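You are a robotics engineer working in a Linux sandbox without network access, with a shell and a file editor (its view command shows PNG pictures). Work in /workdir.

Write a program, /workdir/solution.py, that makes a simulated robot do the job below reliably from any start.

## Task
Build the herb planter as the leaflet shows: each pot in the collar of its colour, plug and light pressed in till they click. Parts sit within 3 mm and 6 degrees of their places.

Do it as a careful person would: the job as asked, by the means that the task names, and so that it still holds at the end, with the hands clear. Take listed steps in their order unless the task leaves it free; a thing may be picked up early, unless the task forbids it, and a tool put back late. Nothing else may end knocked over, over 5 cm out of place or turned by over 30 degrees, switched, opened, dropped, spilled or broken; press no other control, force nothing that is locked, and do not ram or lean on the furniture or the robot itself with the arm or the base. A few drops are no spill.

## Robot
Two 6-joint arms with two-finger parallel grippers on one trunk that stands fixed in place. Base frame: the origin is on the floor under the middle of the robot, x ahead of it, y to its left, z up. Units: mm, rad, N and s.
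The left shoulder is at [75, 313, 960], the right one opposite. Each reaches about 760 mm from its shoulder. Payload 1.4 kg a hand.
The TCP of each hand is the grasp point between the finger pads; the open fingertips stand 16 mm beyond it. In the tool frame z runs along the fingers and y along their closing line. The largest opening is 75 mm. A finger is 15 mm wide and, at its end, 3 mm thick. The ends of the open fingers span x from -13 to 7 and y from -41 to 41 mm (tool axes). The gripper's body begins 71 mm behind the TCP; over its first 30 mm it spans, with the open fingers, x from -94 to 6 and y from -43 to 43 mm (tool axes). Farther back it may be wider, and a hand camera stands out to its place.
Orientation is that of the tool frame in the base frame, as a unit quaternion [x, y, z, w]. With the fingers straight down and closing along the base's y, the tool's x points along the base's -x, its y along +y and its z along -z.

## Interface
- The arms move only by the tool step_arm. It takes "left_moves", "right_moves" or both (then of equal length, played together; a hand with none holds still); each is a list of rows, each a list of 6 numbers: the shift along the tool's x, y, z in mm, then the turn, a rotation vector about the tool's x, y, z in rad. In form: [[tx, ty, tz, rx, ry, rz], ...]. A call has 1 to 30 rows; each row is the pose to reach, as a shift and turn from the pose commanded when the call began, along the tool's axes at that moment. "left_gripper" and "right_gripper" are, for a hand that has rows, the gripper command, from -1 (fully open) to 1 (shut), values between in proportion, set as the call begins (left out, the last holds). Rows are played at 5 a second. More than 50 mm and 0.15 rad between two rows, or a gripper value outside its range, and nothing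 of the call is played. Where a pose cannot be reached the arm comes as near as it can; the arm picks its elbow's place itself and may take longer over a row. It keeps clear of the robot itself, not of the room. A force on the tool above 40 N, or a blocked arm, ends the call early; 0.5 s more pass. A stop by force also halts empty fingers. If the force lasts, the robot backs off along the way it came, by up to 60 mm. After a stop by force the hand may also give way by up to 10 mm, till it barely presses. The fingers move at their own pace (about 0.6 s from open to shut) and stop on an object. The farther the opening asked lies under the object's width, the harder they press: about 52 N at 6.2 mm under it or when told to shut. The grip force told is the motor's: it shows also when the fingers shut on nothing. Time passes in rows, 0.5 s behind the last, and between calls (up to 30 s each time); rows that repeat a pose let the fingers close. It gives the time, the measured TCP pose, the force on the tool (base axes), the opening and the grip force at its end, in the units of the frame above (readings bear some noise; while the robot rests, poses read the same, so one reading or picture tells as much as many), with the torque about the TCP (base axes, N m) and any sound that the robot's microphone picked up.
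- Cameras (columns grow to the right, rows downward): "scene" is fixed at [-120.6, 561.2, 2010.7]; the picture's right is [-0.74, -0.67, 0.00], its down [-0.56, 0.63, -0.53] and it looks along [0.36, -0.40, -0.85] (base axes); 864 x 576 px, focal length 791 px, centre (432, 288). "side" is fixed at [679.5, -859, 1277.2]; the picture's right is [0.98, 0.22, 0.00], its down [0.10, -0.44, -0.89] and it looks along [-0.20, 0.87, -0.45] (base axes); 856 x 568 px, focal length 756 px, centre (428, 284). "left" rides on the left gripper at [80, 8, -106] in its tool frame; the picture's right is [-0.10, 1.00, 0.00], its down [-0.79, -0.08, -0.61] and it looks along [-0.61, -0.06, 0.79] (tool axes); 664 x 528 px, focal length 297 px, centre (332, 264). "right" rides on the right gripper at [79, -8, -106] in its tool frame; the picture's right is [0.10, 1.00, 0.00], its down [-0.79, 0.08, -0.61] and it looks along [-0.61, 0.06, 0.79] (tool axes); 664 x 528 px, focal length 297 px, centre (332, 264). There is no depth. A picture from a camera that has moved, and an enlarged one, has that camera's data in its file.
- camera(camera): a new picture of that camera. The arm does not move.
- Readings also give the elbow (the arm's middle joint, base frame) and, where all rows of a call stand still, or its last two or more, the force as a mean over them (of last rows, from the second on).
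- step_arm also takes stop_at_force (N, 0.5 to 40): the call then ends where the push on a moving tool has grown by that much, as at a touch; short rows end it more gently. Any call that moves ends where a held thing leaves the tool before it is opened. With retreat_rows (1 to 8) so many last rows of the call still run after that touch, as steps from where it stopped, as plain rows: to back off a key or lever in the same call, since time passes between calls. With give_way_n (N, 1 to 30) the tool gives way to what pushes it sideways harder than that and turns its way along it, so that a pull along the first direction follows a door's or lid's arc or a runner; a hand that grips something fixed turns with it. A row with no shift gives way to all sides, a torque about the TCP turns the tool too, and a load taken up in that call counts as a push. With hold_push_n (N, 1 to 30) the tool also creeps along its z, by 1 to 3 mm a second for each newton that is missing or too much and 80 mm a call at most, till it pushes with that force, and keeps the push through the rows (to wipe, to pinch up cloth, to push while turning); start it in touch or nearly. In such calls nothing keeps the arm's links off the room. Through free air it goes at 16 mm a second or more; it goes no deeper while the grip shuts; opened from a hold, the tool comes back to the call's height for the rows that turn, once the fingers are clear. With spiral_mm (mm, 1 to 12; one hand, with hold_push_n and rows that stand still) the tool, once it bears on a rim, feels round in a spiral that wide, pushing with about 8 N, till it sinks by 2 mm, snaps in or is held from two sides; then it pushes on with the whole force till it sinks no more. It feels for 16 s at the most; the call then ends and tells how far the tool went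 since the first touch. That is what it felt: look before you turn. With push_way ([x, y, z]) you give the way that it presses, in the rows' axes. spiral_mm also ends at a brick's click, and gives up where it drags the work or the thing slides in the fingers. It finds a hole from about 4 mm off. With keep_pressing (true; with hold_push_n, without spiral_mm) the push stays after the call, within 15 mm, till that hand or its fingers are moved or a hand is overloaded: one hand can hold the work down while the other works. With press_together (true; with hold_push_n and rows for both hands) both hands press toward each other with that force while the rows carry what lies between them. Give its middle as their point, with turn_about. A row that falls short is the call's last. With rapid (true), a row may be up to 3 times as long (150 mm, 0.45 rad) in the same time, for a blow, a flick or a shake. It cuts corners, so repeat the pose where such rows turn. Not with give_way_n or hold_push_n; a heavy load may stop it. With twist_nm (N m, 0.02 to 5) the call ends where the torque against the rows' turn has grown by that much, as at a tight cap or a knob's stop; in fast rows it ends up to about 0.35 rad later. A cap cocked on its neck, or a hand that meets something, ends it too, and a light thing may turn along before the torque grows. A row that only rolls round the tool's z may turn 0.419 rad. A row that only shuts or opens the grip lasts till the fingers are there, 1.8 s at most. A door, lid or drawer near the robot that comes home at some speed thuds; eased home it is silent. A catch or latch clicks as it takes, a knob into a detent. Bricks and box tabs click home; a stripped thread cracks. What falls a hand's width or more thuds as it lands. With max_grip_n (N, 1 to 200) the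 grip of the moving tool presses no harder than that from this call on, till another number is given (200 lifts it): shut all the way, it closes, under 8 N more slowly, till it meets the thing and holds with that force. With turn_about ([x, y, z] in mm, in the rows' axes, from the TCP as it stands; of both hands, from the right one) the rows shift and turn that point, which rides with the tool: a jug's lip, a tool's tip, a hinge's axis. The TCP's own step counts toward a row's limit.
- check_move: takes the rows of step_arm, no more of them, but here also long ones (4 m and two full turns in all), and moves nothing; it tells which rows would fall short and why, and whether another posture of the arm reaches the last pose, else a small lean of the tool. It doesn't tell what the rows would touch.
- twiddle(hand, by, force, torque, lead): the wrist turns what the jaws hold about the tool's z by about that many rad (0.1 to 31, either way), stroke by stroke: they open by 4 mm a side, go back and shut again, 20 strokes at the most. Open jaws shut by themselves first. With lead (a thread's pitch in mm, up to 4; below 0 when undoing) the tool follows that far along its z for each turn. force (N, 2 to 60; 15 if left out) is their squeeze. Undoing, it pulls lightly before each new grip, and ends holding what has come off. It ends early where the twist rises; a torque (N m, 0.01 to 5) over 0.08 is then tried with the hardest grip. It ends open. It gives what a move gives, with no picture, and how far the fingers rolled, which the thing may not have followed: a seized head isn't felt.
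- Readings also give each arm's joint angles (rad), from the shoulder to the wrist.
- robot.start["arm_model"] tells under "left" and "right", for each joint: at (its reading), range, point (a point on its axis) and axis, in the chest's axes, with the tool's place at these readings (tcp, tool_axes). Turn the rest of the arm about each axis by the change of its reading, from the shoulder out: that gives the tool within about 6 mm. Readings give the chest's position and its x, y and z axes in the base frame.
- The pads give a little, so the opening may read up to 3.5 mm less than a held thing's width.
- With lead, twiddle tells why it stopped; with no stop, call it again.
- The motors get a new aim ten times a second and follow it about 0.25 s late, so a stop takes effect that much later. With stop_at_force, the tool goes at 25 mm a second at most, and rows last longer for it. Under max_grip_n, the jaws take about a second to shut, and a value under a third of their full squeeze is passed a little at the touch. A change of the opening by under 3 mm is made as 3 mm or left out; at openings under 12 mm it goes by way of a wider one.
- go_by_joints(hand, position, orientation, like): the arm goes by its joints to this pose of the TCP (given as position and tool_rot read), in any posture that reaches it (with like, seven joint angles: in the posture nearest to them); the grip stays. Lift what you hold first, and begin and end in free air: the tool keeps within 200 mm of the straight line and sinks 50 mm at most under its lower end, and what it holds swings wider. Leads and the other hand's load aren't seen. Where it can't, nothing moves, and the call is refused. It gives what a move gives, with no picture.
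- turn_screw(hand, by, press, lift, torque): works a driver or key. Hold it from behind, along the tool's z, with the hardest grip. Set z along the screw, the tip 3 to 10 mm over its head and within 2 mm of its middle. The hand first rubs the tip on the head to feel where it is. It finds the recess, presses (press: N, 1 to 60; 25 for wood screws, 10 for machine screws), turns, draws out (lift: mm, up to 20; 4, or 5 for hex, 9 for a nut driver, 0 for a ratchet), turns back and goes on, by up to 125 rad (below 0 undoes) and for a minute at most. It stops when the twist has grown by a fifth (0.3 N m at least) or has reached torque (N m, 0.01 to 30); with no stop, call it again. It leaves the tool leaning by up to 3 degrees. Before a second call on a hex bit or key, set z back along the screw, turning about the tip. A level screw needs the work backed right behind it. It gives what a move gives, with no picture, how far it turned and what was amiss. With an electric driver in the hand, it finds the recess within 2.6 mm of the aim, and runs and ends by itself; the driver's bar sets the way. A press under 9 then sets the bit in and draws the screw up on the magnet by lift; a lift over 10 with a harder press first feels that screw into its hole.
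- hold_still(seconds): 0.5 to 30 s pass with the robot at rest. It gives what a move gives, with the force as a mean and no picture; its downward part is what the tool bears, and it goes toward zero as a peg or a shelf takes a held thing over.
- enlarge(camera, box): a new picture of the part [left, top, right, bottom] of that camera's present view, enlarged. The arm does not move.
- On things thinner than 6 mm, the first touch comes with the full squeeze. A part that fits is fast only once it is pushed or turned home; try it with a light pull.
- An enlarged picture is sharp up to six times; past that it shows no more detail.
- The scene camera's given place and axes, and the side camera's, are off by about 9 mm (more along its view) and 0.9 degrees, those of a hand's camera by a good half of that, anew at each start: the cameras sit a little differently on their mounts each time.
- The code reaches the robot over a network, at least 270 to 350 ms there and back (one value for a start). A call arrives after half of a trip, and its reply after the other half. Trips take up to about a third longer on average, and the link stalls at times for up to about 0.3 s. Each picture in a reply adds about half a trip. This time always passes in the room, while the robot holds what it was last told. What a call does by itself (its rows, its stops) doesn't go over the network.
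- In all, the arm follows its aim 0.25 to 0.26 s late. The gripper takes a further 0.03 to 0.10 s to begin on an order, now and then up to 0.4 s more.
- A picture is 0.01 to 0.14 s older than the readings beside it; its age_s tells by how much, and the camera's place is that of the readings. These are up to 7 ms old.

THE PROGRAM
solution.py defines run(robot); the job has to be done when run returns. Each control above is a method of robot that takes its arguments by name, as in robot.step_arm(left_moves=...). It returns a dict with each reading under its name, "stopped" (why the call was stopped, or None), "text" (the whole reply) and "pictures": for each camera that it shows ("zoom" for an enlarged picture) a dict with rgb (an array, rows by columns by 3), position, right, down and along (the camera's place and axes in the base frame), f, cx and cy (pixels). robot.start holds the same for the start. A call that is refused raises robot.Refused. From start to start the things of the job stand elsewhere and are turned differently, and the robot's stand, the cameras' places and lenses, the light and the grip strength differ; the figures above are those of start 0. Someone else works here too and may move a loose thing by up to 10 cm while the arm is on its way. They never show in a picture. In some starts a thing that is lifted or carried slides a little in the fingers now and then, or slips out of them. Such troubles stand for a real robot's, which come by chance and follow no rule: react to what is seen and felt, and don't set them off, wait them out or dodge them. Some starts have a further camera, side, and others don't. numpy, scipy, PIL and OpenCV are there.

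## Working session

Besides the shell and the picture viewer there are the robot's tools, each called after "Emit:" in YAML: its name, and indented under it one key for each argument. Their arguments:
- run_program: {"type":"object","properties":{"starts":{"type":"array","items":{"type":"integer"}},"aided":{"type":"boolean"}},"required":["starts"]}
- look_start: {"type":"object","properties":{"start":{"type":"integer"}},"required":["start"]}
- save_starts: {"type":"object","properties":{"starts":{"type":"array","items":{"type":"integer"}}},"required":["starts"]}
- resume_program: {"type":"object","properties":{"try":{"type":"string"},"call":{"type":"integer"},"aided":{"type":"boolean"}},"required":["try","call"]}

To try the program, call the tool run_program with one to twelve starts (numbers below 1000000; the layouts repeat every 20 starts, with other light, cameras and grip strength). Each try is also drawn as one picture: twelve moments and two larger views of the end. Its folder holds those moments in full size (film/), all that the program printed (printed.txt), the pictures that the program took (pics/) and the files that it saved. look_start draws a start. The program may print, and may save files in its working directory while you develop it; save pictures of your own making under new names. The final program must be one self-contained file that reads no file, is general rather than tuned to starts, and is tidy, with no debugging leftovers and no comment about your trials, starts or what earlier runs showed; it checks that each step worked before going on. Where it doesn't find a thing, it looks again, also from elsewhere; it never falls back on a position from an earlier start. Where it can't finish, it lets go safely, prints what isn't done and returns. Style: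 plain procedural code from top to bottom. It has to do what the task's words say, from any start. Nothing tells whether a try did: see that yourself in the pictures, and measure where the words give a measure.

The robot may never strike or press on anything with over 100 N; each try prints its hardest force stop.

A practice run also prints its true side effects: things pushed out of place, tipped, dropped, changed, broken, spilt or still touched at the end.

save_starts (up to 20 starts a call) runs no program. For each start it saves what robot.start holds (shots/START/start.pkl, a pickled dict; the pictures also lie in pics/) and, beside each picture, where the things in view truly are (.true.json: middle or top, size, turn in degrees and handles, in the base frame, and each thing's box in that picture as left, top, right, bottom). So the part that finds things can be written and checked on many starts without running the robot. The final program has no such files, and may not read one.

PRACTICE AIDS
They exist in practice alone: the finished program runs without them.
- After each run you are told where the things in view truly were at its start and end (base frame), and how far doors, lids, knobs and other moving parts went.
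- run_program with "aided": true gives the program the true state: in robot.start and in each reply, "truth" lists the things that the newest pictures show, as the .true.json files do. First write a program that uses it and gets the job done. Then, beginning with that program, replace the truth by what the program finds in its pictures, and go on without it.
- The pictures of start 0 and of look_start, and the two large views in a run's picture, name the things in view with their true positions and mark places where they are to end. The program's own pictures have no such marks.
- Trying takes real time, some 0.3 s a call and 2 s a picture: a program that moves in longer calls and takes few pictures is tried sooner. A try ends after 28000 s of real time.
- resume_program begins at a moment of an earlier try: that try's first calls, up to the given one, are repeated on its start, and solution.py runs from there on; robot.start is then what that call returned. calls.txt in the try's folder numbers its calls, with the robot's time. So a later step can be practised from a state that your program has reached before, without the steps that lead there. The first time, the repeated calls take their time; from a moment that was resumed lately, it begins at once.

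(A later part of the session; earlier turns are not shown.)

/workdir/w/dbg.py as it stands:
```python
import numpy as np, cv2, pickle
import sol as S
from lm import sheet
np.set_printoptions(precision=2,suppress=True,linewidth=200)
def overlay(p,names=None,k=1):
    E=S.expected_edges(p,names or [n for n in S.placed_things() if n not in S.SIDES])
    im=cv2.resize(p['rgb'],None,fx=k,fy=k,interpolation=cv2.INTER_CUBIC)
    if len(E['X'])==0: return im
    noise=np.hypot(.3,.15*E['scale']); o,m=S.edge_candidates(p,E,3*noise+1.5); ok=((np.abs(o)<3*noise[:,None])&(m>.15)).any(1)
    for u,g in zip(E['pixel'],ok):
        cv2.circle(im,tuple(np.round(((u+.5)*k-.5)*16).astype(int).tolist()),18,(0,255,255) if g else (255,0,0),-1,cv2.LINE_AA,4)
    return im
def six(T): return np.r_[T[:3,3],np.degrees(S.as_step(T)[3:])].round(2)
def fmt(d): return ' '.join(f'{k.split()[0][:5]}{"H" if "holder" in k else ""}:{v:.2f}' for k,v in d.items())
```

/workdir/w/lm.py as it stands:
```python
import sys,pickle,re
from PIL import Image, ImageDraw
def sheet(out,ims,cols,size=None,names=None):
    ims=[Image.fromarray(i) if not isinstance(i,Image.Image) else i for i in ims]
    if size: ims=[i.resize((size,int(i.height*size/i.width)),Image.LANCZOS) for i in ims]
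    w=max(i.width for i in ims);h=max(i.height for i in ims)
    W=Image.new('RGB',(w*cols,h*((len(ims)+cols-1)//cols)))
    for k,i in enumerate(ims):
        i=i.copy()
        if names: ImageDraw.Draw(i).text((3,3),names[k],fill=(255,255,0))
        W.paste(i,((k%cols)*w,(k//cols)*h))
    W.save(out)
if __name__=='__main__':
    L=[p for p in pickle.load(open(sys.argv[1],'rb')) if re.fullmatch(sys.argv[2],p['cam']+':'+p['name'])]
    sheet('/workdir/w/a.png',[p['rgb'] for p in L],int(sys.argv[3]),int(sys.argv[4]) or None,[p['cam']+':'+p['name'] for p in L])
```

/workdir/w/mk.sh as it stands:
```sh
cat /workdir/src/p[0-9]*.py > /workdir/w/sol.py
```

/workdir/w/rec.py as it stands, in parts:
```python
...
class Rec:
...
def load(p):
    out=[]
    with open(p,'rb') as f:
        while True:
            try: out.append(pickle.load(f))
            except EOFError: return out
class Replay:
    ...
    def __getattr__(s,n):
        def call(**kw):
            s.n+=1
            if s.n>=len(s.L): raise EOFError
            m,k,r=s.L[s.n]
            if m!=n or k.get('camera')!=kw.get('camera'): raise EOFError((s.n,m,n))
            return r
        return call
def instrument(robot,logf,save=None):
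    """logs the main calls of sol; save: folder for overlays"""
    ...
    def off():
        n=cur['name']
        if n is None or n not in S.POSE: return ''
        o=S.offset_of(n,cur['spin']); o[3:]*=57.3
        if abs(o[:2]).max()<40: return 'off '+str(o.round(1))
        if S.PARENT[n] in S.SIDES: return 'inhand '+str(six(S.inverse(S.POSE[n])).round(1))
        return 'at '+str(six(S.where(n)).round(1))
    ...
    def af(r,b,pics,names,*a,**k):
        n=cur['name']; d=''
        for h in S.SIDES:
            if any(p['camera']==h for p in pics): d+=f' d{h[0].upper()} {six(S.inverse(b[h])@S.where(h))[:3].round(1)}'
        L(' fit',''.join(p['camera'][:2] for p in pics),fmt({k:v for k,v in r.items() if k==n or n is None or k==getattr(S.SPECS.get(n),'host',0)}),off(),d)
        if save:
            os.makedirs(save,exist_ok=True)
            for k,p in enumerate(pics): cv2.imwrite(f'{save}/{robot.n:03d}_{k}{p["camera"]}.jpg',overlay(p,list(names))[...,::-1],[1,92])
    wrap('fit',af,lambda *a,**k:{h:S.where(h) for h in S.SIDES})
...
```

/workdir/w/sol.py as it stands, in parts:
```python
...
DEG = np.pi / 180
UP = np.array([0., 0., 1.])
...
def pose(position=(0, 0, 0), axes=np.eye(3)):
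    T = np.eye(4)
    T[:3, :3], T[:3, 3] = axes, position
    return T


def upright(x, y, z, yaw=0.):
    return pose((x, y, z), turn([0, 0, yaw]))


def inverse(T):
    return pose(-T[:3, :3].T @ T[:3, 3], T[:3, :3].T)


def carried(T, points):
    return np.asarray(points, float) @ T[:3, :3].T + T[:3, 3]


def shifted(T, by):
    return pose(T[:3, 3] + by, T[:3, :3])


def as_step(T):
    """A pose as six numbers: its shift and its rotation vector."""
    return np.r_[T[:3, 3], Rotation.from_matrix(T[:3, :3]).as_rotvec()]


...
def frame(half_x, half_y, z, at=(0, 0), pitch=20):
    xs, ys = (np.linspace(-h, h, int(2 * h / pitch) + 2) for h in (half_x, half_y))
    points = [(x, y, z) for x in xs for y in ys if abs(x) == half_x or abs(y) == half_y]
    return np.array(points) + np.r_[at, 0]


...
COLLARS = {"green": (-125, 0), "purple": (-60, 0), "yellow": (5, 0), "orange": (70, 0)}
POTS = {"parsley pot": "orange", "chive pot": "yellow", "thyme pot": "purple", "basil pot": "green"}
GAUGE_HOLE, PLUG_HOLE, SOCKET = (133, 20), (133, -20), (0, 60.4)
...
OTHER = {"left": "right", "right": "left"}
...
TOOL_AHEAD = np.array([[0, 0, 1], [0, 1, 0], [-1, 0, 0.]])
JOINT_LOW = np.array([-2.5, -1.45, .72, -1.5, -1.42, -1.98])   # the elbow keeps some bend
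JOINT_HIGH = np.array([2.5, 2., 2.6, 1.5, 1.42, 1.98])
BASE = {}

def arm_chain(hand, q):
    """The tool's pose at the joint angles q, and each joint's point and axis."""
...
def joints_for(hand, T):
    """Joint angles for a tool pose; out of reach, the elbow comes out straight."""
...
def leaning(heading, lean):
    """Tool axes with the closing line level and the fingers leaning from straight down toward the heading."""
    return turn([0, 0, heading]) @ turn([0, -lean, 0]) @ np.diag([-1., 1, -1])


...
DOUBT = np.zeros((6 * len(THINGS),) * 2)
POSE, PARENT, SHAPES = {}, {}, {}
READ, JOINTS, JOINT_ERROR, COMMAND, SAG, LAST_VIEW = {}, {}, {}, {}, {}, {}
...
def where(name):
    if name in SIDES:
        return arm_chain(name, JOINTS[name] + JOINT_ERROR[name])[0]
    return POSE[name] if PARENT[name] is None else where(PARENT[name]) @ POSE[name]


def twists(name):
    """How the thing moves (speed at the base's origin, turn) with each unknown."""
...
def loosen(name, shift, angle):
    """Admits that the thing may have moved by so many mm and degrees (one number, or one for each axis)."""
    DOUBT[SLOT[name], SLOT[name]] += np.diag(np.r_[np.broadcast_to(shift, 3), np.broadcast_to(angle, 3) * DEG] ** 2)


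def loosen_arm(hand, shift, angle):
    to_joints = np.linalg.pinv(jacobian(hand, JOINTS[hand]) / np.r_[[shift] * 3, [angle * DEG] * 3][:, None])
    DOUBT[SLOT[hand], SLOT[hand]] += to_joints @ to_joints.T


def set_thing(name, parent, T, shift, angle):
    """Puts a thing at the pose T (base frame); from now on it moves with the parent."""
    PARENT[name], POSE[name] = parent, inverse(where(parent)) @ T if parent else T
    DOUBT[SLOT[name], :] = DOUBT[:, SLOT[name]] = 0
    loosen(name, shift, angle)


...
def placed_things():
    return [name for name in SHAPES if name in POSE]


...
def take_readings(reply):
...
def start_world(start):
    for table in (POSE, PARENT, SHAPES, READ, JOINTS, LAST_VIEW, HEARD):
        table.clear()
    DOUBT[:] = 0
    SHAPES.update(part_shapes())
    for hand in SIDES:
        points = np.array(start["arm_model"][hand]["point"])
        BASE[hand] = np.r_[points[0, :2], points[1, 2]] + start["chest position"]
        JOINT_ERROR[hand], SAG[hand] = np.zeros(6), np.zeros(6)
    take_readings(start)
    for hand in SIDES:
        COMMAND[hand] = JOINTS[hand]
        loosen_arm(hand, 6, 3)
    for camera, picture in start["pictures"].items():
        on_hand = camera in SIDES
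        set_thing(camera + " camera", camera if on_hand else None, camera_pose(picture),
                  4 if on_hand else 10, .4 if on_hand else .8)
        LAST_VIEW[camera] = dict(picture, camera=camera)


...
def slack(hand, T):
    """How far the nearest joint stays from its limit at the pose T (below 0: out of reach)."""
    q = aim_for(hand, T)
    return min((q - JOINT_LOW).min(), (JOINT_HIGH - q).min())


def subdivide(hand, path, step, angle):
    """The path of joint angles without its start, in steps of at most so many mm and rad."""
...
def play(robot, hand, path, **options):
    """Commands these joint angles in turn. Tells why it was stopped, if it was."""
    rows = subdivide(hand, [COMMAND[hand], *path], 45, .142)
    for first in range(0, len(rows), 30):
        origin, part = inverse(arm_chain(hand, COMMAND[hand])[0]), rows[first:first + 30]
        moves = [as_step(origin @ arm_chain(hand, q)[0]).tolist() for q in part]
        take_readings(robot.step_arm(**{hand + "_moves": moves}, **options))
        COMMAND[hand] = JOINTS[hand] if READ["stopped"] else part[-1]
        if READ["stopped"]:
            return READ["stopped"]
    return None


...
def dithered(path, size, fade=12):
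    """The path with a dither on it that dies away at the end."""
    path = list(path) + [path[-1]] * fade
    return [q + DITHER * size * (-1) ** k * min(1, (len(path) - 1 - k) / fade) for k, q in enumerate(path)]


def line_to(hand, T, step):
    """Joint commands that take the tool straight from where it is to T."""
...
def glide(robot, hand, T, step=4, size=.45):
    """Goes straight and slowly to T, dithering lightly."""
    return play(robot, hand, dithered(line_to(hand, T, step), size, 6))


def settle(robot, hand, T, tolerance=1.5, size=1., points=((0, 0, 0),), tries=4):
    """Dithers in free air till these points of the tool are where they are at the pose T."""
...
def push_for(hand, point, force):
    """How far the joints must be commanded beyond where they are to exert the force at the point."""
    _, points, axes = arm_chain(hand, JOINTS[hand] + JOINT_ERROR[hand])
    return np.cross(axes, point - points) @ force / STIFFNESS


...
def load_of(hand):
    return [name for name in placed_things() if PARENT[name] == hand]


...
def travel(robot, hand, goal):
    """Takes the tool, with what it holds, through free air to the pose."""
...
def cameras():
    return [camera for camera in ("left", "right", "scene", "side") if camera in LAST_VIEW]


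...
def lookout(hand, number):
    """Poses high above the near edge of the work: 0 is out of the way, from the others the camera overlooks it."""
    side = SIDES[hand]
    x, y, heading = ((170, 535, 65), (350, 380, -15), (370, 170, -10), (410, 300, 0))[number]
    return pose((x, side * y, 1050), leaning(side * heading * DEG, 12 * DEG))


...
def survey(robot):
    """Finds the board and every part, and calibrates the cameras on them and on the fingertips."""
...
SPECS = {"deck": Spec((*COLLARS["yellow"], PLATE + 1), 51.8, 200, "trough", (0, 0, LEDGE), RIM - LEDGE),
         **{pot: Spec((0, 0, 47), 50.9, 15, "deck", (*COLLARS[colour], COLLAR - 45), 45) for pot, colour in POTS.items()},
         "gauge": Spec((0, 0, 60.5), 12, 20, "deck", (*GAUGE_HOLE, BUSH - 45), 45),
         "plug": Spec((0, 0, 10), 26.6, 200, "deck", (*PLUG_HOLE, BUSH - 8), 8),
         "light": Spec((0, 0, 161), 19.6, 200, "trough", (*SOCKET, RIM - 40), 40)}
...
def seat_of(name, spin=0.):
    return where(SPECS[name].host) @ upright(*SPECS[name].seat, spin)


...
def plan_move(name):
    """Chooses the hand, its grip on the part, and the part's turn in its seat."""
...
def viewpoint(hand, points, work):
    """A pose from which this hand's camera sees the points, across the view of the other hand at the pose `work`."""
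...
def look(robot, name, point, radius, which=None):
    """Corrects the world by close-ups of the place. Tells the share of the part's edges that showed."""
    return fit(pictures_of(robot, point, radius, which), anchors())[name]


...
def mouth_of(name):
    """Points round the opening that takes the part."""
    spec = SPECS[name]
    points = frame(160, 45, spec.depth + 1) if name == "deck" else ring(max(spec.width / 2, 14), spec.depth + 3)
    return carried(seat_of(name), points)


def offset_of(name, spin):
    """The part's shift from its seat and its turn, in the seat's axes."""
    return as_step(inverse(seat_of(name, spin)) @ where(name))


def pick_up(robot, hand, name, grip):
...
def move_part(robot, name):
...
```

```bash
cd /workdir/runs/011_start1; awk '/PLAN deck/,/PLAN chive/' log.txt | cut -c1-170; echo ...; tail -8 log.txt | cut -c1-170
```

```text
[12] PLAN deck left head 60 lean 45 spin 0
[13]  travel l miss [-1.4 -0.5 -0.1] F [-3.1, -0.4, -2.1] w 75.0  
[14]  travel r miss [-1.5 -0.4 -0.7] F [-3.3, 0.2, -2.1] w 75.0  
[15]  travel r miss [ 1.5 -3.4  6.1] F [0.8, -0.8, 1.4] w 75.0  
[16]  grip l (69.8,) 70.0 0.0
[17]  travel l miss [-1.1 -0.4  4. ] F [-6.9, 5.2, -0.6] w 70.0  
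[19]  fit lesc troug:0.59 deck:0.87 at [567.2 171.8 772.6  -0.   -0.5  -0.2]  dL [ 18.7 -12.3  -2.2]
[20]  glide l miss [ 0.4 -1.8  4. ] F [-0.9, 0.9, 1.8] w 70.0  
[21]  settle l miss [-0.3 -0.6  0.1] F [-0.9, 1.1, 0.3] w 70.0  
[23]  fit lesc troug:0.57 deck:0.89 at [566.8 171.8 772.6  -0.   -0.5  -0.2]  dL [ 0.2 -0.2 -0.9]
[24]  glide l miss [0.4 0.6 2.1] F [4.2, -2.7, -0.2] w 70.0  
[28]  settle l miss [-0.5 -0.4  0. ] F [-1.1, 0.2, -0.6] w 70.0  
[29]  fit le troug:0.04 deck:0.73 at [566.8 171.9 772.1  -0.   -0.5  -0.2]  dL [-0.   0.4  0.8]
[30]  settle l miss [-0.3  0.4 -0.3] F [-1.0, 1.0, -0.6] w 70.0  
[31]  grip l (0, 200) 49.5 54.0
[32]  glide l miss [ -5.2   0.6 -13.4] F [-0.8, 0.1, -1.8] w 49.5 inhand [  1.3  -6.   20.8 -69.  119.8  28.9] 
[34]  fit lesc troug:0.09 deck:0.88 inhand [  1.8  -6.   20.6 -69.1 119.9  28.8]  dL [-0.3 -0.1 -1.3]
[36]  travel l miss [-4.   3.8 -1.3] F [-0.2, 0.2, 0.3] w 49.5 off [-4.1 -4.4 31.6 -1.2  0.5  0.5] 
[39]  settle l miss [-0.7  0.9  0.7] F [-3.6, 2.7, -2.4] w 49.5 off [-1.  -0.6 33.7 -0.2 -0.   0.2] 
[43]  fit leriscsi troug:0.52 deck:0.87 off [-3.9 -1.9 28.5 -0.4  1.6  0.2]  dL [3.6 1.4 2.2] dR [-1.4  0.4 -1.3]
[47]  settle l miss [ 0.  -1.2 -0.8] F [3.5, -2.1, -1.8] w 49.5 off [ 1.2  0.1 13.2  0.  -0.  -0.1] 
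[51]  fit leriscsi troug:0.47 deck:0.72 off [ 1.4  0.2 13.   0.   0.1 -0.2]  dL [-0.4 -0.  -0.1] dR [-0.6  0.2 -0.3]
[55]  settle l miss [-0.5  0.3 -1.1] F [0.2, -0.3, -1.5] w 49.5 off [-0.3 -0.5 12.9 -0.  -0.  -0.2] 
[59]  fit leriscsi troug:0.46 deck:0.73 off [ 0.1 -0.5 13.2 -0.1 -0.  -0.2]  dL [-0.5 -0.3 -0.3] dR [-0.2  0.1 -0.1]
[60]  glide l miss [ 4.2 -2.7 11. ] F [-1.8, 0.1, -0.3] w 49.5 off [ 2.8  4.8  7.2  1.5 -0.5  0.2] 
[64]  fit leriscsi troug:0.44 deck:0.72 off [ 2.4  4.9  7.4  1.4 -0.5 -0. ]  dL [ 0.1  0.2 -0.2] dR [ 0.3 -0.   0. ]
[65]  settle l miss [-0.1 -0.4 -0.4] F [2.9, -2.5, -0.5] w 49.5 off [ 0.3 -0.1 13.6 -0.1 -0.   0.2] 
[69]  fit leriscsi troug:0.46 deck:0.73 off [ 0.6 -0.2 13.4 -0.1  0.1  0.4]  dL [ 0.6 -0.4  0.4] dR [0.4 0.2 0.2]
[73]  settle l miss [0.5 0.  0.9] F [-0.4, 1.3, -2.6] w 49.5 off [-0.   0.6 14.9  0.  -0.1 -0.1] 
[77]  fit leriscsi troug:0.47 deck:0.75 off [-0.3  0.6 15.1  0.  -0.1 -0.2]  dL [ 0.  -0.  -0.3] dR [-0.2  0.  -0.1]
[78]  glide l miss [ 3.2 -2.  10.8] F [-3.8, 3.9, -1.3] w 49.5 off [ 2.2  3.7  6.9  1.3 -0.5  0. ] 
[82]  fit leriscsi troug:0.48 deck:0.72 off [ 1.7  4.6  7.4  1.4 -0.5 -0. ]  dL [-0.6  0.6 -0. ] dR [ 0.1 -0.   0.1]
[86]  settle l miss [-1.6  0.2 -3.8] F [-3.2, 2.7, -2.1] w 49.5 off [-0.2 -1.6 10.2 -0.3  0.1 -0.1] 
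[90]  fit leriscsi troug:0.46 deck:0.70 off [ 0.5 -2.5  9.8 -0.5  0.1 -0.2]  dL [ 0.6 -1.   0. ] dR [0.  0.1 0. ]
[91]  settle l miss [0.1 0.4 0.8] F [-3.7, 2.3, -1.2] w 49.5 off [-0.4  0.2 14.8 -0.   0.  -0. ] 
[95]  fit leriscsi troug:0.46 deck:0.75 off [-0.2 -0.  14.9 -0.   0.   0.1]  dL [ 0.  -0.2 -0.1] dR [0.1 0.3 0. ]
[96]  glide l miss [ 3.6 -0.1  9.8] F [-7.8, 6.2, -0.7] w 49.5 off [ 0.1  4.   5.9  1.1 -0.2  0.1] 
[100]  fit leriscsi troug:0.45 deck:0.72 off [-0.3  4.9  6.6  1.3 -0.2  0.2]  dL [-0.6  0.6 -0.2] dR [ 0.1 -0.1  0.1]
[104]  settle l miss [ 0.7 -0.3  1.6] F [-1.3, 0.8, -2.0] w 49.5 off [ 0.3  0.9 15.7  0.3 -0.1 -0.1] 
[108]  fit leriscsi troug:0.47 deck:0.76 off [ 0.9  0.1 14.8  0.1 -0.1 -0.2]  dL [ 1.  -0.9  0.4] dR [ 0.2 -0.   0.1]
[110]  settle l miss [-0.6 -0.2  0.3] F [1.7, -0.4, -0.6] w 49.5 off [ 0.2 -0.6 14.3 -0.2 -0.   0. ] 
[114]  fit leriscsi troug:0.47 deck:0.75 off [-0.2 -0.3 14.2 -0.1 -0.   0.1]  dL [0.  0.4 0.1] dR [-0.1 -0.1 -0. ]
[115]  glide l miss [ 0.9 -0.1  6.3] F [0.6, -1.0, -0.3] w 49.5 off [ 0.1  1.   2.3  0.2 -0.2 -0. ] 
[119]  fit leriscsi troug:0.64 deck:0.80 off [-0.1  0.9  2.4  0.1 -0.1  0. ]  dL [-0.2  0.  -0.3] dR [-0.2  0.  -0.2]
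[120]  glide l miss [ 0.2 -0.   5.3] F [-5.1, 4.4, -0.5] w 49.5 off [ 0.1  0.2 -0.7 -0.  -0.1 -0. ] 
[124]  fit leriscsi troug:0.60 deck:0.69 off [-0.1  0.8 -0.2  0.1 -0.2 -0.1]  dL [-0.5  0.1 -0.1] dR [ 0.   0.1 -0.1]
[125]  glide l miss [0.4 0.9 0.5] F [0.6, -0.6, -0.9] w 49.5 off [-1.   1.2  0.3  0.1 -0.2  0.1] 
[126]  grip l (58.8,) 58.5 0.1
[127]  glide l miss [ 4.5 -2.2  5.4] F [-3.1, 2.3, -1.1] w 58.5  
[131]  fit leriscsi troug:0.64 deck:0.77 off [-0.2  0.5 -0.4 -0.1 -0.1  0.1]  dL [ 0.1 -1.4  0.8] dR [ 0.2 -0.1 -0. ]
[131] PLAN parsley pot left head -16 lean 60 spin 338
[132]  travel l miss [8.3 2.8 5.4] F [3.0, -0.3, 2.9] w 58.5  
[133]  travel r miss [ 0.9  1.7 -5.3] F [1.5, 0.6, -2.4] w 75.0  
[134]  travel r miss [-3.8 -2.9  0.9] F [-4.2, -0.6, -2.0] w 75.0  
[135]  grip l (68.9,) 68.5 0.1
[136]  travel l miss [ 8.9  3.  15.2] F [0.0, 0.5, 2.1] w 68.5  
[138]  fit lesc deck:0.65 parsl:0.73 at [529.  276.  758.1  -0.2  -0.1 -90.7]  dL [ 2.  -0.5 -3. ]
[139]  glide l miss [ 6.3  1.2 10.8] F [-0.2, 0.7, -0.2] w 68.5  
[143]  settle l miss [ 0.5 -0.8  0.2] F [1.4, 0.4, -0.9] w 68.5  
[145]  fit lesc deck:0.69 parsl:0.83 at [528.7 276.  757.8  -0.1  -0.1 -90.7]  dL [-0.2 -1.2 -0.6]
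[146]  glide l miss [-1.2  0.5  0.3] F [-1.4, -0.6, -0.2] w 68.5  
[147]  settle l miss [-0.5 -0.1 -0.3] F [-0.6, -0.6, -0.5] w 68.5  
[148]  fit le deck:0.00 parsl:0.91 at [528.6 276.  758.   -0.1  -0.1 -90.7]  dL [-0.5 -0.2  0.2]
[150]  settle l miss [-0.2 -0.7  0.1] F [0.0, -0.2, -0.5] w 68.5  
[151]  grip l (0, 15) 50.0 13.0
[152]  glide l miss [-4.8  0.4 -6.5] F [-1.2, 0.4, -1.8] w 50.0 inhand [ -1.8  -8.1  59.7 -76.4  99.8  44.1] 
[154]  fit lesc deck:0.44 parsl:0.92 inhand [ -2.1  -8.1  59.5 -76.2  99.8  44.4]  dL [ 0.8  0.2 -0.1]
[156]  travel l miss [ 0.   1.7 13.3] F [0.2, 1.4, 2.2] w 50.0 off [-1.5  0.2 83.4  0.5 -0.1 -0.2] 
[159]  settle l miss [ 0.3  1.8 -2. ] F [-1.1, 0.1, -0.8] w 50.0 off [-2.  -0.5 68.  -0.3  0.2  0.1] 
[163]  fit leriscsi deck:0.73 parsl:0.75 off [-2.4 -1.2 62.8 -0.7  1.6 -0.2]  dL [ 6.  -1.4  3. ] dR [ 0.2 -0.9  1.3]
[166]  settle l miss [-0.4 -0.2 -0.6] F [0.2, -1.7, -1.1] w 50.0 off [ 0.3 -0.  50.4  0.1  0.   0.2] 
[170]  fit leriscsi deck:0.73 parsl:0.72 off [ 0.2 -0.  50.4  0.4 -0.5  0.1]  dL [-0.   0.2  0.1] dR [-0.2  0.2 -0.1]
[174]  settle l miss [0.7 0.1 1.2] F [-2.3, 2.4, -0.2] w 50.0 off [-0.3  0.9 52.2  0.1 -0.1 -0. ] 
[178]  fit leriscsi deck:0.73 parsl:0.71 off [-0.5  1.  52.6  0.2 -0.2  0.1]  dL [-0.4  0.2 -0.1] dR [-0.2  0.1 -0.1]
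[179]  glide l miss [-0.3 -1.1  5.9] F [-5.5, 4.7, -0.2] w 50.0 off [ 1.2  0.6 38.9  0.4 -0.   0.1] 
[183]  fit leriscsi deck:0.75 parsl:0.64 off [ 0.8  0.8 39.4  0.4  0.   0. ]  dL [-0.4  0.3 -0.2] dR [ 0.1  0.3 -0.1]
[184]  glide l miss [ 1.  -0.5  6.8] F [3.2, -2.2, -0.2] w 50.0 off [ 0.1  1.5  0.8  0.3 -0.   0.1] 
[188]  fit leriscsi deck:0.51 parsl:0.56 off [ 0.3  1.6  0.2  0.2 -0.1  0.1]  dL [ 0.5 -0.3  0.3] dR [-0.2  0.  -0.5]
[189]  glide l miss [-0.3 -0.5 -0. ] F [-0.7, 1.8, -0.5] w 50.0 off [ 0.9  1.5  0.2  0.2 -0.1  0.2] 
[190]  grip l (57.9,) 58.0 0.1
[191]  glide l miss [ 0.8 -1.9  1.1] F [4.6, -5.1, -1.6] w 58.0  
[195]  fit leriscsi deck:0.60 parsl:0.56 off [-0.3  0.8 -0.3 -0.8  0.9  0.2]  dL [ 0.5 -0.4 -0.1] dR [-0.   0.2 -0.1]
[195] PLAN chive pot right head -1 lean 35 spin 45
...
[329]  glide r miss [-49.3  -2.5  90.6] F [1.9, -1.0, 0.9] w 69.0  
[333]  settle r miss [-74.5  26.   54.1] F [1.1, -0.1, 0.9] w 69.0  
[335]  fit risc deck:0.27 basil:0.80 at [ 433.6 -409.   755.6   -0.5    0.1  -90.9]  dR [4.8 1.1 1.7]
[337]  glide r miss [-81.4  24.4  52.9] F [0.3, -0.5, 0.4] w 69.0  
[341]  settle r miss [-81.   29.6  51.4] F [0.9, 0.6, -0.3] w 69.0  
[342]  fit ri deck:0.00 basil:0.86 at [ 433.4 -409.   755.6   -0.5    0.1  -90.9]  dR [-0.3  0.7  0.7]
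[346]  settle r miss [-79.8  27.5  52.5] F [0.8, 0.4, 0.1] w 69.0  
[347]  grip r (0, 15) 0.5 0.0
```

```bash
cd /workdir/runs/011_start1; grep TEXT log.txt | head; awk '/PLAN basil/,/xxx/' log.txt | cut -c1-170 | head -9; cd ../../w; python - <<'E'
from rec import *
L=load('../runs/011_start1/rec.pkl')
for i in (324,325,326,329):
    n,k,r=L[i]
    if n=='step_arm': print(i,{a:(np.round(b[-1],2).tolist(),len(b)) if 'moves' in a else b for a,b in k.items()},r['right_position'],r['right_joint angles'],r['clock'])
print(L[326][2]['text'][-700:])
E
```

```text
[257]   TEXT right hand out of reach, approached as far as the arm can: row 18 (row 18: joint 4 at its end (1 is at the shoulder); short by 19.0 mm and 0.035 rad)
[258]   TEXT right hand out of reach, approached as far as the arm can: row 1 (row 1: joint 4 at its end (1 is at the shoulder); short by 10.0 mm and 0.0 rad)
[321]   TEXT right hand out of reach, approached as far as the arm can: row 1 (row 1: joint 4 at its end (1 is at the shoulder); short by 37.0 mm and 0.122 rad)
[324]   TEXT right hand out of reach, approached as far as the arm can: row 1 (row 1: joint 4 at its end (1 is at the shoulder); short by 16.0 mm and 0.017 rad)
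[319] PLAN basil pot right head 14 lean 45 spin 30
[320]  travel l miss [ 5.3 -0.5  1.1] F [2.6, 0.4, 2.0] w 58.0  
[321]   TEXT right hand out of reach, approached as far as the arm can: row 1 (row 1: joint 4 at its end (1 is at the shoulder); short by 37.0 mm and 0.122 rad)
[321]  travel r miss [20.2  9.4 31.9] F [2.3, -0.3, 1.7] w 58.0  
[322]  travel l miss [-2.1  2.8  5.8] F [-4.7, 0.4, -0.9] w 58.0  
[323]  grip r (68.9,) 69.0 0.0
[324]   TEXT right hand out of reach, approached as far as the arm can: row 1 (row 1: joint 4 at its end (1 is at the shoulder); short by 16.0 mm and 0.017 rad)
[324]  travel r miss [-32.7  46.9 198.6] F [-2.8, 0.6, -3.8] w 69.0  
[326]  fit risc deck:0.00 basil:0.81 at [ 435.7 -408.4  756.3   -0.5    0.1  -90.9]  dR [-0.9  0.2  1.4]
324 {'right_moves': ([-8.28, -50.24, 172.35, 0.01, -0.57, 0.01], 21)} [366.3, -360.1, 1080.3] [-0.192, 0.173, 0.0, 1.211, 1.527, 1.45, -0.489] 749.2
329 {'right_moves': ([26.18, -11.31, 27.34, 0.02, -0.07, -0.0], 16)} [365.2, -404.9, 934.7] [-0.431, -0.087, 0.0, 2.136, 0.611, 1.222, -0.635] 762.5
4.99 times; it has an f, cx and cy of its own
```

View /workdir/runs/011_start1/film.png

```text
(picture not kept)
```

```bash
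cd /workdir/w; cat > r3.py <<'E'
from rec import *
TRUE={'board':(550,-70,761,-90),'trough':(580.3,-70,761,-90),'deck':(550,175,773,0),'basil pot':(430,-400,761,-90),'chive pot':(430,-315,761,-90),'thyme pot':(425,280,761,-90),'parsley pot':(510,280,761,-90),'plug':(505,-320,761,-90),'gauge':(585,280,763,-90)}
R=Replay(sys.argv[1]+'/rec.pkl'); S.start_world(R.start)
print(R.start['arm_model']['right']['range'])
S.survey(R); data=[]
def pin():
    for n,t in TRUE.items():
        if S.PARENT.get(n) in('board',None) and n in S.POSE: S.set_thing(n,S.PARENT[n],S.upright(*t[:3],t[3]*S.DEG),.2,.03)
of=S.fit
def fit(p,n,*a):
    for h in S.SIDES:
        if any(q['camera']==h for q in p): S.loosen_arm(h,3,.5)
    r=of(p,n,*a)
    for q in p:
        h=q['camera']
        if h in S.SIDES:
            M=S.twists(h); T=S.where(h); M[:3]+=np.cross(M[3:].T,T[:3,3]).T; sd=np.sqrt(np.diag(M@S.DOUBT@M.T))
            data.append((R.n,h,S.JOINTS[h].copy(),T,sd,bool(S.load_of(h))))
    return r
S.fit=fit
for c in S.cameras(): 
    if c in S.SIDES: S.loosen_arm(c,5,.5)
    else: S.loosen(c+' camera',6,.3)
pin()
try:
    for n in list(S.SPECS)[:6]: S.move_part(R,n)
except (EOFError,S.Trouble) as e: print(repr(e))
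pickle.dump((data,dict(S.BASE)),open('r3.pkl','wb'))
E
python - <<'E'
# make replay tolerant: step_arm calls are taken as recorded till the next picture
s=open('/workdir/w/rec.py').read()
s=s.replace('''            s.n+=1
            if s.n>=len(s.L): raise EOFError
            m,k,r=s.L[s.n]
''','''            if n=='step_arm':
                if s.n+1<len(s.L) and s.L[s.n+1][0]=='step_arm' and s.L[s.n+1][1].keys()==kw.keys(): s.n+=1
                return [e for e in s.L[:s.n+1] if e[0] in('step_arm','start')][-1][2]
            s.n+=1
            while s.n<len(s.L) and s.L[s.n][0]=='step_arm': S.take_readings(s.L[s.n][2]); s.n+=1
            if s.n>=len(s.L): raise EOFError
            m,k,r=s.L[s.n]
''')
open('/workdir/w/rec.py','w').write(s)
E
python r3.py ../runs/011_start1; python - <<'E'
from dbg import *
data,B=pickle.load(open('r3.pkl','rb')); S.BASE.update(B); last={}
for n,h,q,T,sd,ld in data:
    if h in last and abs(last[h]-q).max()<.1: continue
    last[h]=q; Tr=S.arm_chain(h,q)[0]; d=S.as_step(S.inverse(Tr)@T)
    print(n,h[0],q,'base',(T[:3,3]-Tr[:3,3]).round(1),'tool',d[:3].round(1),(d[3:]*57.3).round(1),'dq',((S.joints_for(h,T)-q)*57.3).round(1),'sd %.1f'%sd[:3].max(),'L'*ld)
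E
```

```text
[[-2.58309, 3.01942], [-1.53589, 2.05949], [0.0, 0.0], [0.03491, 3.05433], [-1.53589, 1.53589], [0.03491, 3.10669], [-2.05949, 2.05949]]
Trouble('pick')
19 l [-0.51  1.04  0.87  1.26  0.8  -1.57] base [-5.7 -5.2  0.8] tool [ 4.6  2.4 -5.7] [ 2.2  0.5 -0.8] dq [-0.7 -4.2  7.6 -5.8 -0.5  0.4] sd 0.3 
23 l [-0.45  1.07  0.91  1.14  0.79 -1.49] base [-5.3 -5.4  1.5] tool [ 4.1  2.1 -6.2] [ 2.4  0.3 -0.8] dq [-0.7 -4.3  7.8 -6.1 -0.4  0.5] sd 0.3 
29 l [-0.42  1.1   0.97  1.03  0.8  -1.45] base [-5.3 -4.6  1.6] tool [ 3.5  2.4 -5.7] [ 2.3  0.3 -0.8] dq [-0.6 -4.1  7.5 -6.1 -0.5  0.7] sd 0.3 
43 l [-0.63  1.14  0.64  0.64  0.1  -0.11] base [-7.5 -3.   6.7] tool [-0.5 -6.1 -8.4] [ 0.2 -3.2  2.2] dq [-0.9 -6.7 13.1 -9.5  0.7  1.8] sd 0.3 L
43 r [-0.01  0.29  1.66  0.7   0.72 -0.85] base [-2.6 -3.2  3. ] tool [ 0.4  0.7 -5.1] [ 0.7 -0.4 -0.9] dq [-0.4 -1.4  1.4 -0.7  0.  -0.7] sd 0.4 
59 l [-0.63  1.13  0.75  0.53  0.07 -0.11] base [-7.2 -3.4  7. ] tool [-1.2 -6.6 -8.2] [ 0.2 -3.1  2.4] dq [-0.9 -5.5 10.7 -8.2  0.7  1.9] sd 0.3 L
131 l [-0.63  0.98  0.92  0.46  0.08 -0.11] base [-7.2 -3.8  8.3] tool [-2.6 -6.9 -9. ] [ 0.3 -3.1  2.3] dq [-1.  -4.4  8.1 -6.7  0.7  1.9] sd 0.3 
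138 l [ 0.08  0.16  2.42 -0.45 -0.28  0.13] base [-14.1  -3.9  13. ] tool [ -4.4  -7.5 -17.5] [-0.2 -3.9  2.9] dq [-0.6 -5.   5.8 -5.   0.2  1.5] sd 1.1 
```

```bash
cd /workdir; python - <<'E'
s=open('src/p3_motion.py').read()
s=s.replace('''        COMMAND[hand] = JOINTS[hand] if READ["stopped"] else part[-1]
        if READ["stopped"]:
            return READ["stopped"]
    return None
''','''        COMMAND[hand] = part[-1]
        if READ["stopped"] or "out of reach" in READ["text"]:
            COMMAND[hand] = JOINTS[hand]
            return READ["stopped"] or "out of reach"
    return None
''')
s=s.replace('''    rows = subdivide(hand, [COMMAND[hand], *path], 45, .142)
''','''    rows = subdivide(hand, [COMMAND[hand], *np.clip(path, JOINT_LOW - JOINT_SPARE, JOINT_HIGH + JOINT_SPARE)], 45, .142)
''')
open('src/p3_motion.py','w').write(s)
s=open('src/p1_model.py').read()
s=s.replace('''JOINT_LOW = np.array([-2.5, -1.45, .72, -1.5, -1.42, -1.98])   # the elbow keeps some bend
JOINT_HIGH = np.array([2.5, 2., 2.6, 1.5, 1.42, 1.98])
''','''JOINT_LOW = np.array([-2.4, -1.4, .72, -1.42, -1.4, -1.93])    # for planning: the elbow keeps some bend
JOINT_HIGH = np.array([2.4, 1.9, 2.6, 1.42, 1.4, 1.93])
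JOINT_SPARE = np.array([.1, .1, .36, .1, .1, .1])              # how much farther the joints may be commanded
''')
open('src/p1_model.py','w').write(s)
s=open('src/p4_find.py').read()
s=s.replace('''    x, y, heading = ((170, 535, 65), (350, 380, -15), (370, 170, -10), (410, 300, 0))[number]
    return pose((x, side * y, 1050), leaning(side * heading * DEG, 12 * DEG))''','''    x, y, heading = ((170, 535, 65), (345, 380, -15), (360, 170, -10), (400, 300, 0))[number]
    return pose((x, side * y, 1030), leaning(side * heading * DEG, 20 * DEG))''')
open('src/p4_find.py','w').write(s)
s=open('w/rec.py').read()
s=s.replace('''        if save:
''','''        if save:
            pickle.dump((robot.n,n,[p['camera'] for p in pics],dict(S.JOINTS),{k:S.where(k) for k in [*S.SIDES,*S.placed_things()]},dict(S.PARENT),r,dict(S.BASE)),open('states.pkl','ab'))
''')
open('w/rec.py','w').write(s)
E
sh w/mk.sh; cd w; python - <<'E'
from rec import *
R=Replay('../runs/011_start1/rec.pkl'); S.start_world(R.start)
for k in range(4): print(S.joints_for('left',S.lookout('left',k)),S.slack('left',S.lookout('left',k)))
E
cd ..; cat > solution.py <<'E'
import sys; sys.path.insert(0,'/workdir/w')
from rec import *
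from sol import *
def run(robot):
    robot=Rec(robot); S.start_world(robot.start); L,cur,off,wrap=instrument(robot,'log.txt','ov')
    S.survey(robot); name='deck'; spec=SPECS[name]
    hand,grip,spin=S.plan_move(name)
    S.travel(robot, OTHER[hand], viewpoint(OTHER[hand], mouth_of(name), seat_of(name, spin) @ grip))
    assert S.pick_up(robot,hand,name,grip)
    foot=frame(160,45,0,pitch=400)
    tool_at=lambda h: shifted(seat_of(name,spin),h*UP)@inverse(POSE[name])
    def check():
        loosen(name,.3,.3); S.look(robot,name,seat_of(name)[:3,3]+(spec.depth+10)*UP,170)
    S.travel(robot,hand,tool_at(spec.depth+25)); S.settle(robot,hand,tool_at(spec.depth+25),3); check()
    S.settle(robot,hand,tool_at(spec.depth+10),1.5,1.,carried(POSE[name],foot)); check()
    res={}
    for t in range(3):
        for size,F in((.6,1.5),(.8,1.5),(1.,1.5),(.8,0),(.8,3)):
            S.glide(robot,hand,tool_at(spec.depth+10),2,.7)
            S.settle(robot,hand,tool_at(spec.depth+10),1.5,1.,carried(POSE[name],foot),2)
            if size==.6: check()
            path=line_to(hand,tool_at(spec.depth-(0 if F else 4)),1.5); push=push_for(hand,where(name)[:3,3],-F*UP)
            path+=[path[-1]+push*min(1,(k+1)/4) for k in range(8)]
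            S.play(robot,hand,dithered(path,size)); o=offset_of(name,spin); L('TRIAL',size,F,off())
            res.setdefault((size,F),[]).append(round(o[2],1))
    for k in res: print(k,*res[k])
E
```

```text
[ 1.13 -0.18  1.79  1.19  0.   -0.  ] 0.23362075365783408
[ 0.3  -0.02  1.64  1.22 -0.18  0.54] 0.19583159100331482
[-0.42  0.07  1.55  1.18  0.08 -0.23] 0.23801439426894566
[ 0.    0.12  1.5   1.18 -0.    0.  ] 0.24388997816291447
```

Emit:
run_program:
  starts: [3,16,18]

```text
start 3: the program crashed; ended at 52 s after 26 calls; force stops 0; side effects: none; picture: runs/012_start3/film.png
truly, at the start (base frame, mm): pot deck middle [550.0, 175.0, 780.0], turned 0.0 degrees; basil net pot middle [430.0, -400.0, 791.0], turned -90.0 degrees; thyme net pot middle [425.0, 280.0, 791.0], turned -90.0 degrees; chive net pot middle [430.0, -315.0, 791.0], turned -90.0 degrees; parsley net pot middle [510.0, 280.0, 791.0], turned -90.0 degrees; water gauge middle [585.0, 280.0, 806.0], turned -90.0 degrees; filler plug middle [505.0, -320.0, 772.0], turned -90.0 degrees; planter light middle [597.0, -360.0, 851.0], turned -90.0 degrees; planter board middle [550.0, -70.0, 778.0], turned -90.0 degrees
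truly, at the end (base frame, mm): pot deck middle [550.0, 175.0, 780.0], turned 0.0 degrees; basil net pot middle [430.0, -400.0, 791.0], turned -90.0 degrees; thyme net pot middle [425.0, 280.0, 791.0], turned -90.0 degrees; chive net pot middle [430.0, -315.0, 791.0], turned -90.0 degrees; parsley net pot middle [510.0, 280.0, 791.0], turned -90.0 degrees; water gauge middle [585.0, 280.0, 806.0], turned -90.0 degrees; filler plug middle [505.0, -320.0, 772.0], turned -90.0 degrees; planter light middle [597.0, -360.0, 851.0], turned -90.0 degrees; herb trough middle [590.0, -70.0, 796.0], turned -90.0 degrees; planter board middle [550.0, -70.0, 778.0], turned -90.0 degrees
Traceback (most recent call last):
  File "solution.py", line 6, in run
    S.survey(robot); name='deck'; spec=SPECS[name]
    ~~~~~~~~^^^^^^^
  File "/workdir/w/sol.py", line 918, in survey
    raise Trouble("not found: " + ", ".join(name for name in STANDING if name not in POSE))
sol.Trouble: not found: light

start 16: the program ran to its end; ended at 421 s after 126 calls; force stops 0; side effects: none; picture: runs/012_start16/film.png
truly, at the start (base frame, mm): pot deck middle [550.0, 175.0, 780.0], turned 0.0 degrees; basil net pot middle [430.0, -400.0, 791.0], turned -90.0 degrees; thyme net pot middle [425.0, 280.0, 791.0], turned -90.0 degrees; chive net pot middle [430.0, -315.0, 791.0], turned -90.0 degrees; parsley net pot middle [510.0, 280.0, 791.0], turned -90.0 degrees; water gauge middle [585.0, 280.0, 806.0], turned -90.0 degrees; filler plug middle [505.0, -320.0, 772.0], turned -90.0 degrees; planter light middle [597.0, -360.0, 851.0], turned -90.0 degrees
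truly, at the end (base frame, mm): pot deck middle [576.0, -70.0, 823.0], turned -88.0 degrees; basil net pot middle [430.0, -400.0, 791.0], turned -90.0 degrees; thyme net pot middle [425.0, 280.0, 791.0], turned -90.0 degrees; chive net pot middle [430.0, -315.0, 791.0], turned -90.0 degrees; parsley net pot middle [510.0, 280.0, 791.0], turned -90.0 degrees; water gauge middle [585.0, 280.0, 806.0], turned -90.0 degrees; filler plug middle [505.0, -320.0, 772.0], turned -90.0 degrees; planter light middle [597.0, -360.0, 851.0], turned -90.0 degrees; herb trough middle [589.0, -70.0, 796.0], turned -90.0 degrees; planter board middle [550.0, -70.0, 778.0], turned -90.0 degrees; planter leaflet middle [825.0, -70.0, 883.0], turned -90.0 degrees; pickling jar middle [628.0, -150.0, 458.0], turned -90.0 degrees
(0.6, 1.5) 9.4 -2.2 -8.1
(0.8, 1.5) 8.2 -0.2 -9.4
(1.0, 1.5) -2.7 -1.7 -10.4
(0.8, 0) 7.6 6.1 -2.2
(0.8, 3) -18.0 -18.9 -22.7

start 18: the program ran to its end; ended at 381 s after 119 calls; force stops 0; side effects: hp deck is still touched; picture: runs/012_start18/film.png
truly, at the start (base frame, mm): pot deck middle [550.0, 175.0, 780.0], turned 0.0 degrees; basil net pot middle [430.0, -400.0, 791.0], turned -90.0 degrees; thyme net pot middle [425.0, 280.0, 791.0], turned -90.0 degrees; chive net pot middle [430.0, -315.0, 791.0], turned -90.0 degrees; parsley net pot middle [510.0, 280.0, 791.0], turned -90.0 degrees; water gauge middle [585.0, 280.0, 806.0], turned -90.0 degrees; filler plug middle [505.0, -320.0, 772.0], turned -90.0 degrees; planter light middle [597.0, -360.0, 851.0], turned -90.0 degrees
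truly, at the end (base frame, mm): pot deck middle [578.0, -67.0, 836.0], turned -88.0 degrees; basil net pot middle [430.0, -400.0, 791.0], turned -90.0 degrees; thyme net pot middle [425.0, 280.0, 791.0], turned -90.0 degrees; chive net pot middle [430.0, -315.0, 791.0], turned -90.0 degrees; parsley net pot middle [510.0, 280.0, 791.0], turned -90.0 degrees; water gauge middle [585.0, 280.0, 806.0], turned -90.0 degrees; filler plug middle [505.0, -320.0, 772.0], turned -90.0 degrees; planter light middle [597.0, -360.0, 851.0], turned -90.0 degrees; herb trough middle [585.0, -67.0, 796.0], turned -89.0 degrees; planter board middle [550.0, -70.0, 778.0], turned -90.0 degrees; planter leaflet middle [825.0, -70.0, 883.0], turned -90.0 degrees
(0.6, 1.5) 5.6 6.4 3.2
(0.8, 1.5) 1.9 5.7 0.2
(1.0, 1.5) 0.8 3.8 -0.0
(0.8, 0) 7.1 7.6 7.2
(0.8, 3) 1.8 2.7 4.7
```

```bash
cd /workdir/runs; awk '/PLAN/,/xxx/' 012_start16/log.txt | cut -c1-150 | sed -n '14,62p'
```

```text
[32]  glide l miss [-3.9  0.9 -8.5] F [6.6, -4.6, -2.2] w 49.6 inhand [  0.9  -5.9  21.  -69.3 119.5  28.5] 
[34]  fit lesc troug:0.64 deck:0.88 inhand [  1.8  -6.1  20.9 -69.3 119.8  28.4]  dL [ 0.1 -0.3 -0.1]
[36]  travel l miss [-4.4  3.8  0.1] F [2.5, -2.1, 1.1] w 49.3 off [-4.3 -4.9 32.9 -1.4  0.7  0.5] 
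[40]  settle l miss [-1.3 -0.5 -0.1] F [-3.6, 2.8, -2.2] w 49.3 off [ 0.3 -1.3 32.9 -0.3  0.1 -0.1] 
[44]  fit leriscsi troug:0.62 deck:0.13 off [-3.2 -2.4 27.7 -0.9  1.6 -0.2]  dL [4.5 8.9 1.6] dR [-2.7  0.3 10.7]
[48]  settle l miss [ 1.   1.3 -1. ] F [0.7, -0.3, -1.8] w 49.3 off [-1.4  1.  17.   0.   0.1  0.2] 
[52]  fit leriscsi troug:0.28 deck:0.19 off [ 1.3 -0.6 15.1  0.2  0.1  0.2]  dL [ 0.4 -2.   1.1] dR [-0.6  0.2  0.1]
[53]  glide l miss [-1.7  0.2 -2.5] F [0.8, -0.8, -1.6] w 49.3 off [-0.4 -1.8 15.5 -0.4  0.4  0. ] 
[55]  settle l miss [ 0.6 -0.4 -0.5] F [7.3, -4.4, -1.1] w 49.3 off [ 0.3  0.6 17.6 -0.   0.2 -0.1] 
[59]  fit leriscsi troug:0.28 deck:0.18 off [-0.4  0.9 16.8  0.7  0.7  0.1]  dL [0.  0.7 0.1] dR [0.2 0.1 0.1]
[60] TRIAL 0.6 1.5 off [-1.2 -0.8  9.4  0.3  0.5 -0. ]
[61]  glide l miss [-1.4  1.1  1.3] F [-3.6, 1.4, -2.4] w 49.3 off [-1.2 -1.5 19.3 -0.2 -0.   0.1] 
[63]  settle l miss [-0.7  0.3 -1.6] F [-2.7, 2.9, -2.0] w 49.3 off [-0.5 -0.7 16.4  0.   0.1  0.1] 
[64] TRIAL 0.8 1.5 off [-0.5  1.7  8.2  0.6  0.5  0. ]
[65]  glide l miss [-0.2  0.3 -4.5] F [2.6, -2.2, -2.0] w 49.3 off [-0.4 -0.3 13.5 -0.3  0.1 -0.2] 
[66]   TEXT stopped in row 8 (left hand): the held thing left the tool; the commanded pose is now the measured one
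[67]  settle l miss [ 7.1 -3.8  9.2] F [6.5, -3.6, 0.0] w 0.0 off [ 4.1  7.8 27.4  1.9 -1.   0.1] 
[69] TRIAL 1.0 1.5 off [-3.8 -3.7 -2.7 -1.2  1.1  0. ]
[70]  glide l miss [2.4 0.2 1.8] F [-3.5, 2.6, -1.7] w 0.0 off [-0.3  2.7 19.9  0.5 -0.   0.2] 
[72]  settle l miss [1.5 0.5 0.8] F [-1.2, 0.4, -1.2] w 0.0 off [-0.6  1.7 18.8  0.3 -0.1 -0. ] 
[73] TRIAL 0.8 0 off [ 0.7  1.9  7.6  0.5 -0.2  0.2]
[74]  glide l miss [2.2 0.2 2.6] F [6.0, -4.8, 0.2] w 0.0 off [-0.3  2.3 20.6  0.5 -0.1  0.1] 
[76]  settle l miss [ 1.6  0.  -1.2] F [0.4, 1.0, -0.1] w 0.0 off [-0.1  1.8 16.9  0.3  0.  -0. ] 
[77] TRIAL 0.8 3 off [ -8.8 -12.3 -18.   -3.6   2.5   0. ]
[78]  glide l miss [ 1.   1.9 -1.4] F [4.0, -3.4, -1.2] w 0.0 off [-2.   1.  16.6 -0.2  0.2  0.1] 
[80]  settle l miss [ 1.7 -2.   7.7] F [-4.2, 3.2, -0.5] w 0.0 off [ 2.   2.  25.7  0.7 -0.3 -0. ] 
[84]  fit leriscsi troug:0.28 deck:0.06 off [ 1.3  4.2 25.7  0.5 -1.   0.3]  dL [-0.9  1.8  0.8] dR [-0.6 -0.2 -0. ]
[86] TRIAL 0.6 1.5 off [-3.7 -6.2 -2.2 -1.6  1.1  0.1]
[87]  glide l miss [-0.8  2.  -3. ] F [-1.7, 0.9, -0.6] w 0.0 off [-2.2 -0.9 15.  -0.4  0.3  0.3] 
[89]  settle l miss [-1.1  0.2 -5.2] F [-6.3, 4.1, -0.9] w 0.0 off [-0.4 -1.2 12.8 -0.4  0.3 -0. ] 
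[90] TRIAL 0.8 1.5 off [-2.6 -4.9 -0.2 -1.2  0.9 -0. ]
[91]  glide l miss [ 0.2 -0.4  2.8] F [0.9, -0.3, 0.2] w 0.0 off [ 0.4  0.3 20.8  0.2 -0.3 -0. ] 
[92]  settle l miss [-0.  -0.1  0.1] F [4.3, -1.6, -0.3] w 0.0 off [ 0.1 -0.  18.1  0.1 -0.1  0.1] 
[94] TRIAL 1.0 1.5 off [-3.4 -6.3 -1.7 -1.5  1.3 -0.1]
[95]  glide l miss [ 0.6 -0.1  3.8] F [-4.6, 3.4, -1.5] w 0.0 off [ 0.   0.7 21.8  0.2 -0.   0.2] 
[97]  settle l miss [ 0.6 -1.   7.4] F [1.8, -0.5, -0.2] w 0.0 off [ 1.   0.8 25.4  0.4 -0.2  0.1] 
[99] TRIAL 0.8 0 off [ 1.5  0.1  6.1  0.1 -0.2  0.1]
[100]  glide l miss [-0.1  1.5 -3.2] F [-8.4, 7.1, -0.2] w 0.0 off [-1.6 -0.1 14.7 -0.2  0.2  0. ] 
[102]  settle l miss [ 1.1 -0.4  1.1] F [-6.5, 4.5, 0.3] w 0.0 off [ 0.4  1.2 19.1  0.2 -0.   0. ] 
[103] TRIAL 0.8 3 off [ -9.3 -12.7 -18.9  -3.7   2.4  -0.1]
[104]  glide l miss [-0.6  0.  -3.2] F [0.4, -0.2, -0.8] w 0.0 off [-0.1 -0.6 14.7 -0.2  0.2 -0.1] 
[105]  settle l miss [ 0.5 -0.5 -0.2] F [-1.6, 2.4, -1.1] w 0.0 off [ 0.4  0.6 17.8  0.1 -0.1 -0.1] 
[109]  fit leriscsi troug:0.28 deck:0.04 off [ 0.9  0.8 16.7  0.1 -0.  -0.7]  dL [ 0.2 -0.3  0.7] dR [-0.2 -0.  -0.1]
[110] TRIAL 0.6 1.5 off [-4.8 -8.  -8.1 -2.1  1.2 -0.2]
[111]  glide l miss [-0.4  0.2 -1.5] F [-1.0, 0.3, 0.6] w 0.0 off [-0.2 -0.3 16.5  0.   0.  -0.1] 
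[113]  settle l miss [ 0.3  0.7 -0.9] F [-3.5, 2.8, 0.0] w 0.0 off [-0.8  0.3 17.  -0.2  0.1  0.2] 
[114] TRIAL 0.8 1.5 off [-3.8 -6.8 -9.4 -2.   1.4 -0.1]
[115]  glide l miss [-0.9 -2.  -2.3] F [4.8, -3.3, 0.6] w 0.0 off [ 2.  -0.8 15.7  0.1 -0.1 -0.2] 
[116]  settle l miss [-0.5 -0.7  1. ] F [-11.3, 7.6, -2.3] w 0.0 off [ 0.7 -0.5 19.  -0.  -0.  -0. ] 
```

```bash
cd /workdir/runs; ls 012_start16/ov | tail -12; cd ../w; python - <<'E'
from lm import *
import glob
f=sorted(glob.glob('../runs/012_start16/ov/*'))[-4:]+sorted(glob.glob('../runs/012_start16/film/*'))[-2:]
sheet('a.png',[Image.open(x).convert('RGB') for x in f],3,620,[x.split('/')[-1] for x in f])
E
```

```text
059_0left.jpg
059_1right.jpg
059_2scene.jpg
059_3side.jpg
084_0left.jpg
084_1right.jpg
084_2scene.jpg
084_3side.jpg
109_0left.jpg
109_1right.jpg
109_2scene.jpg
109_3side.jpg
```

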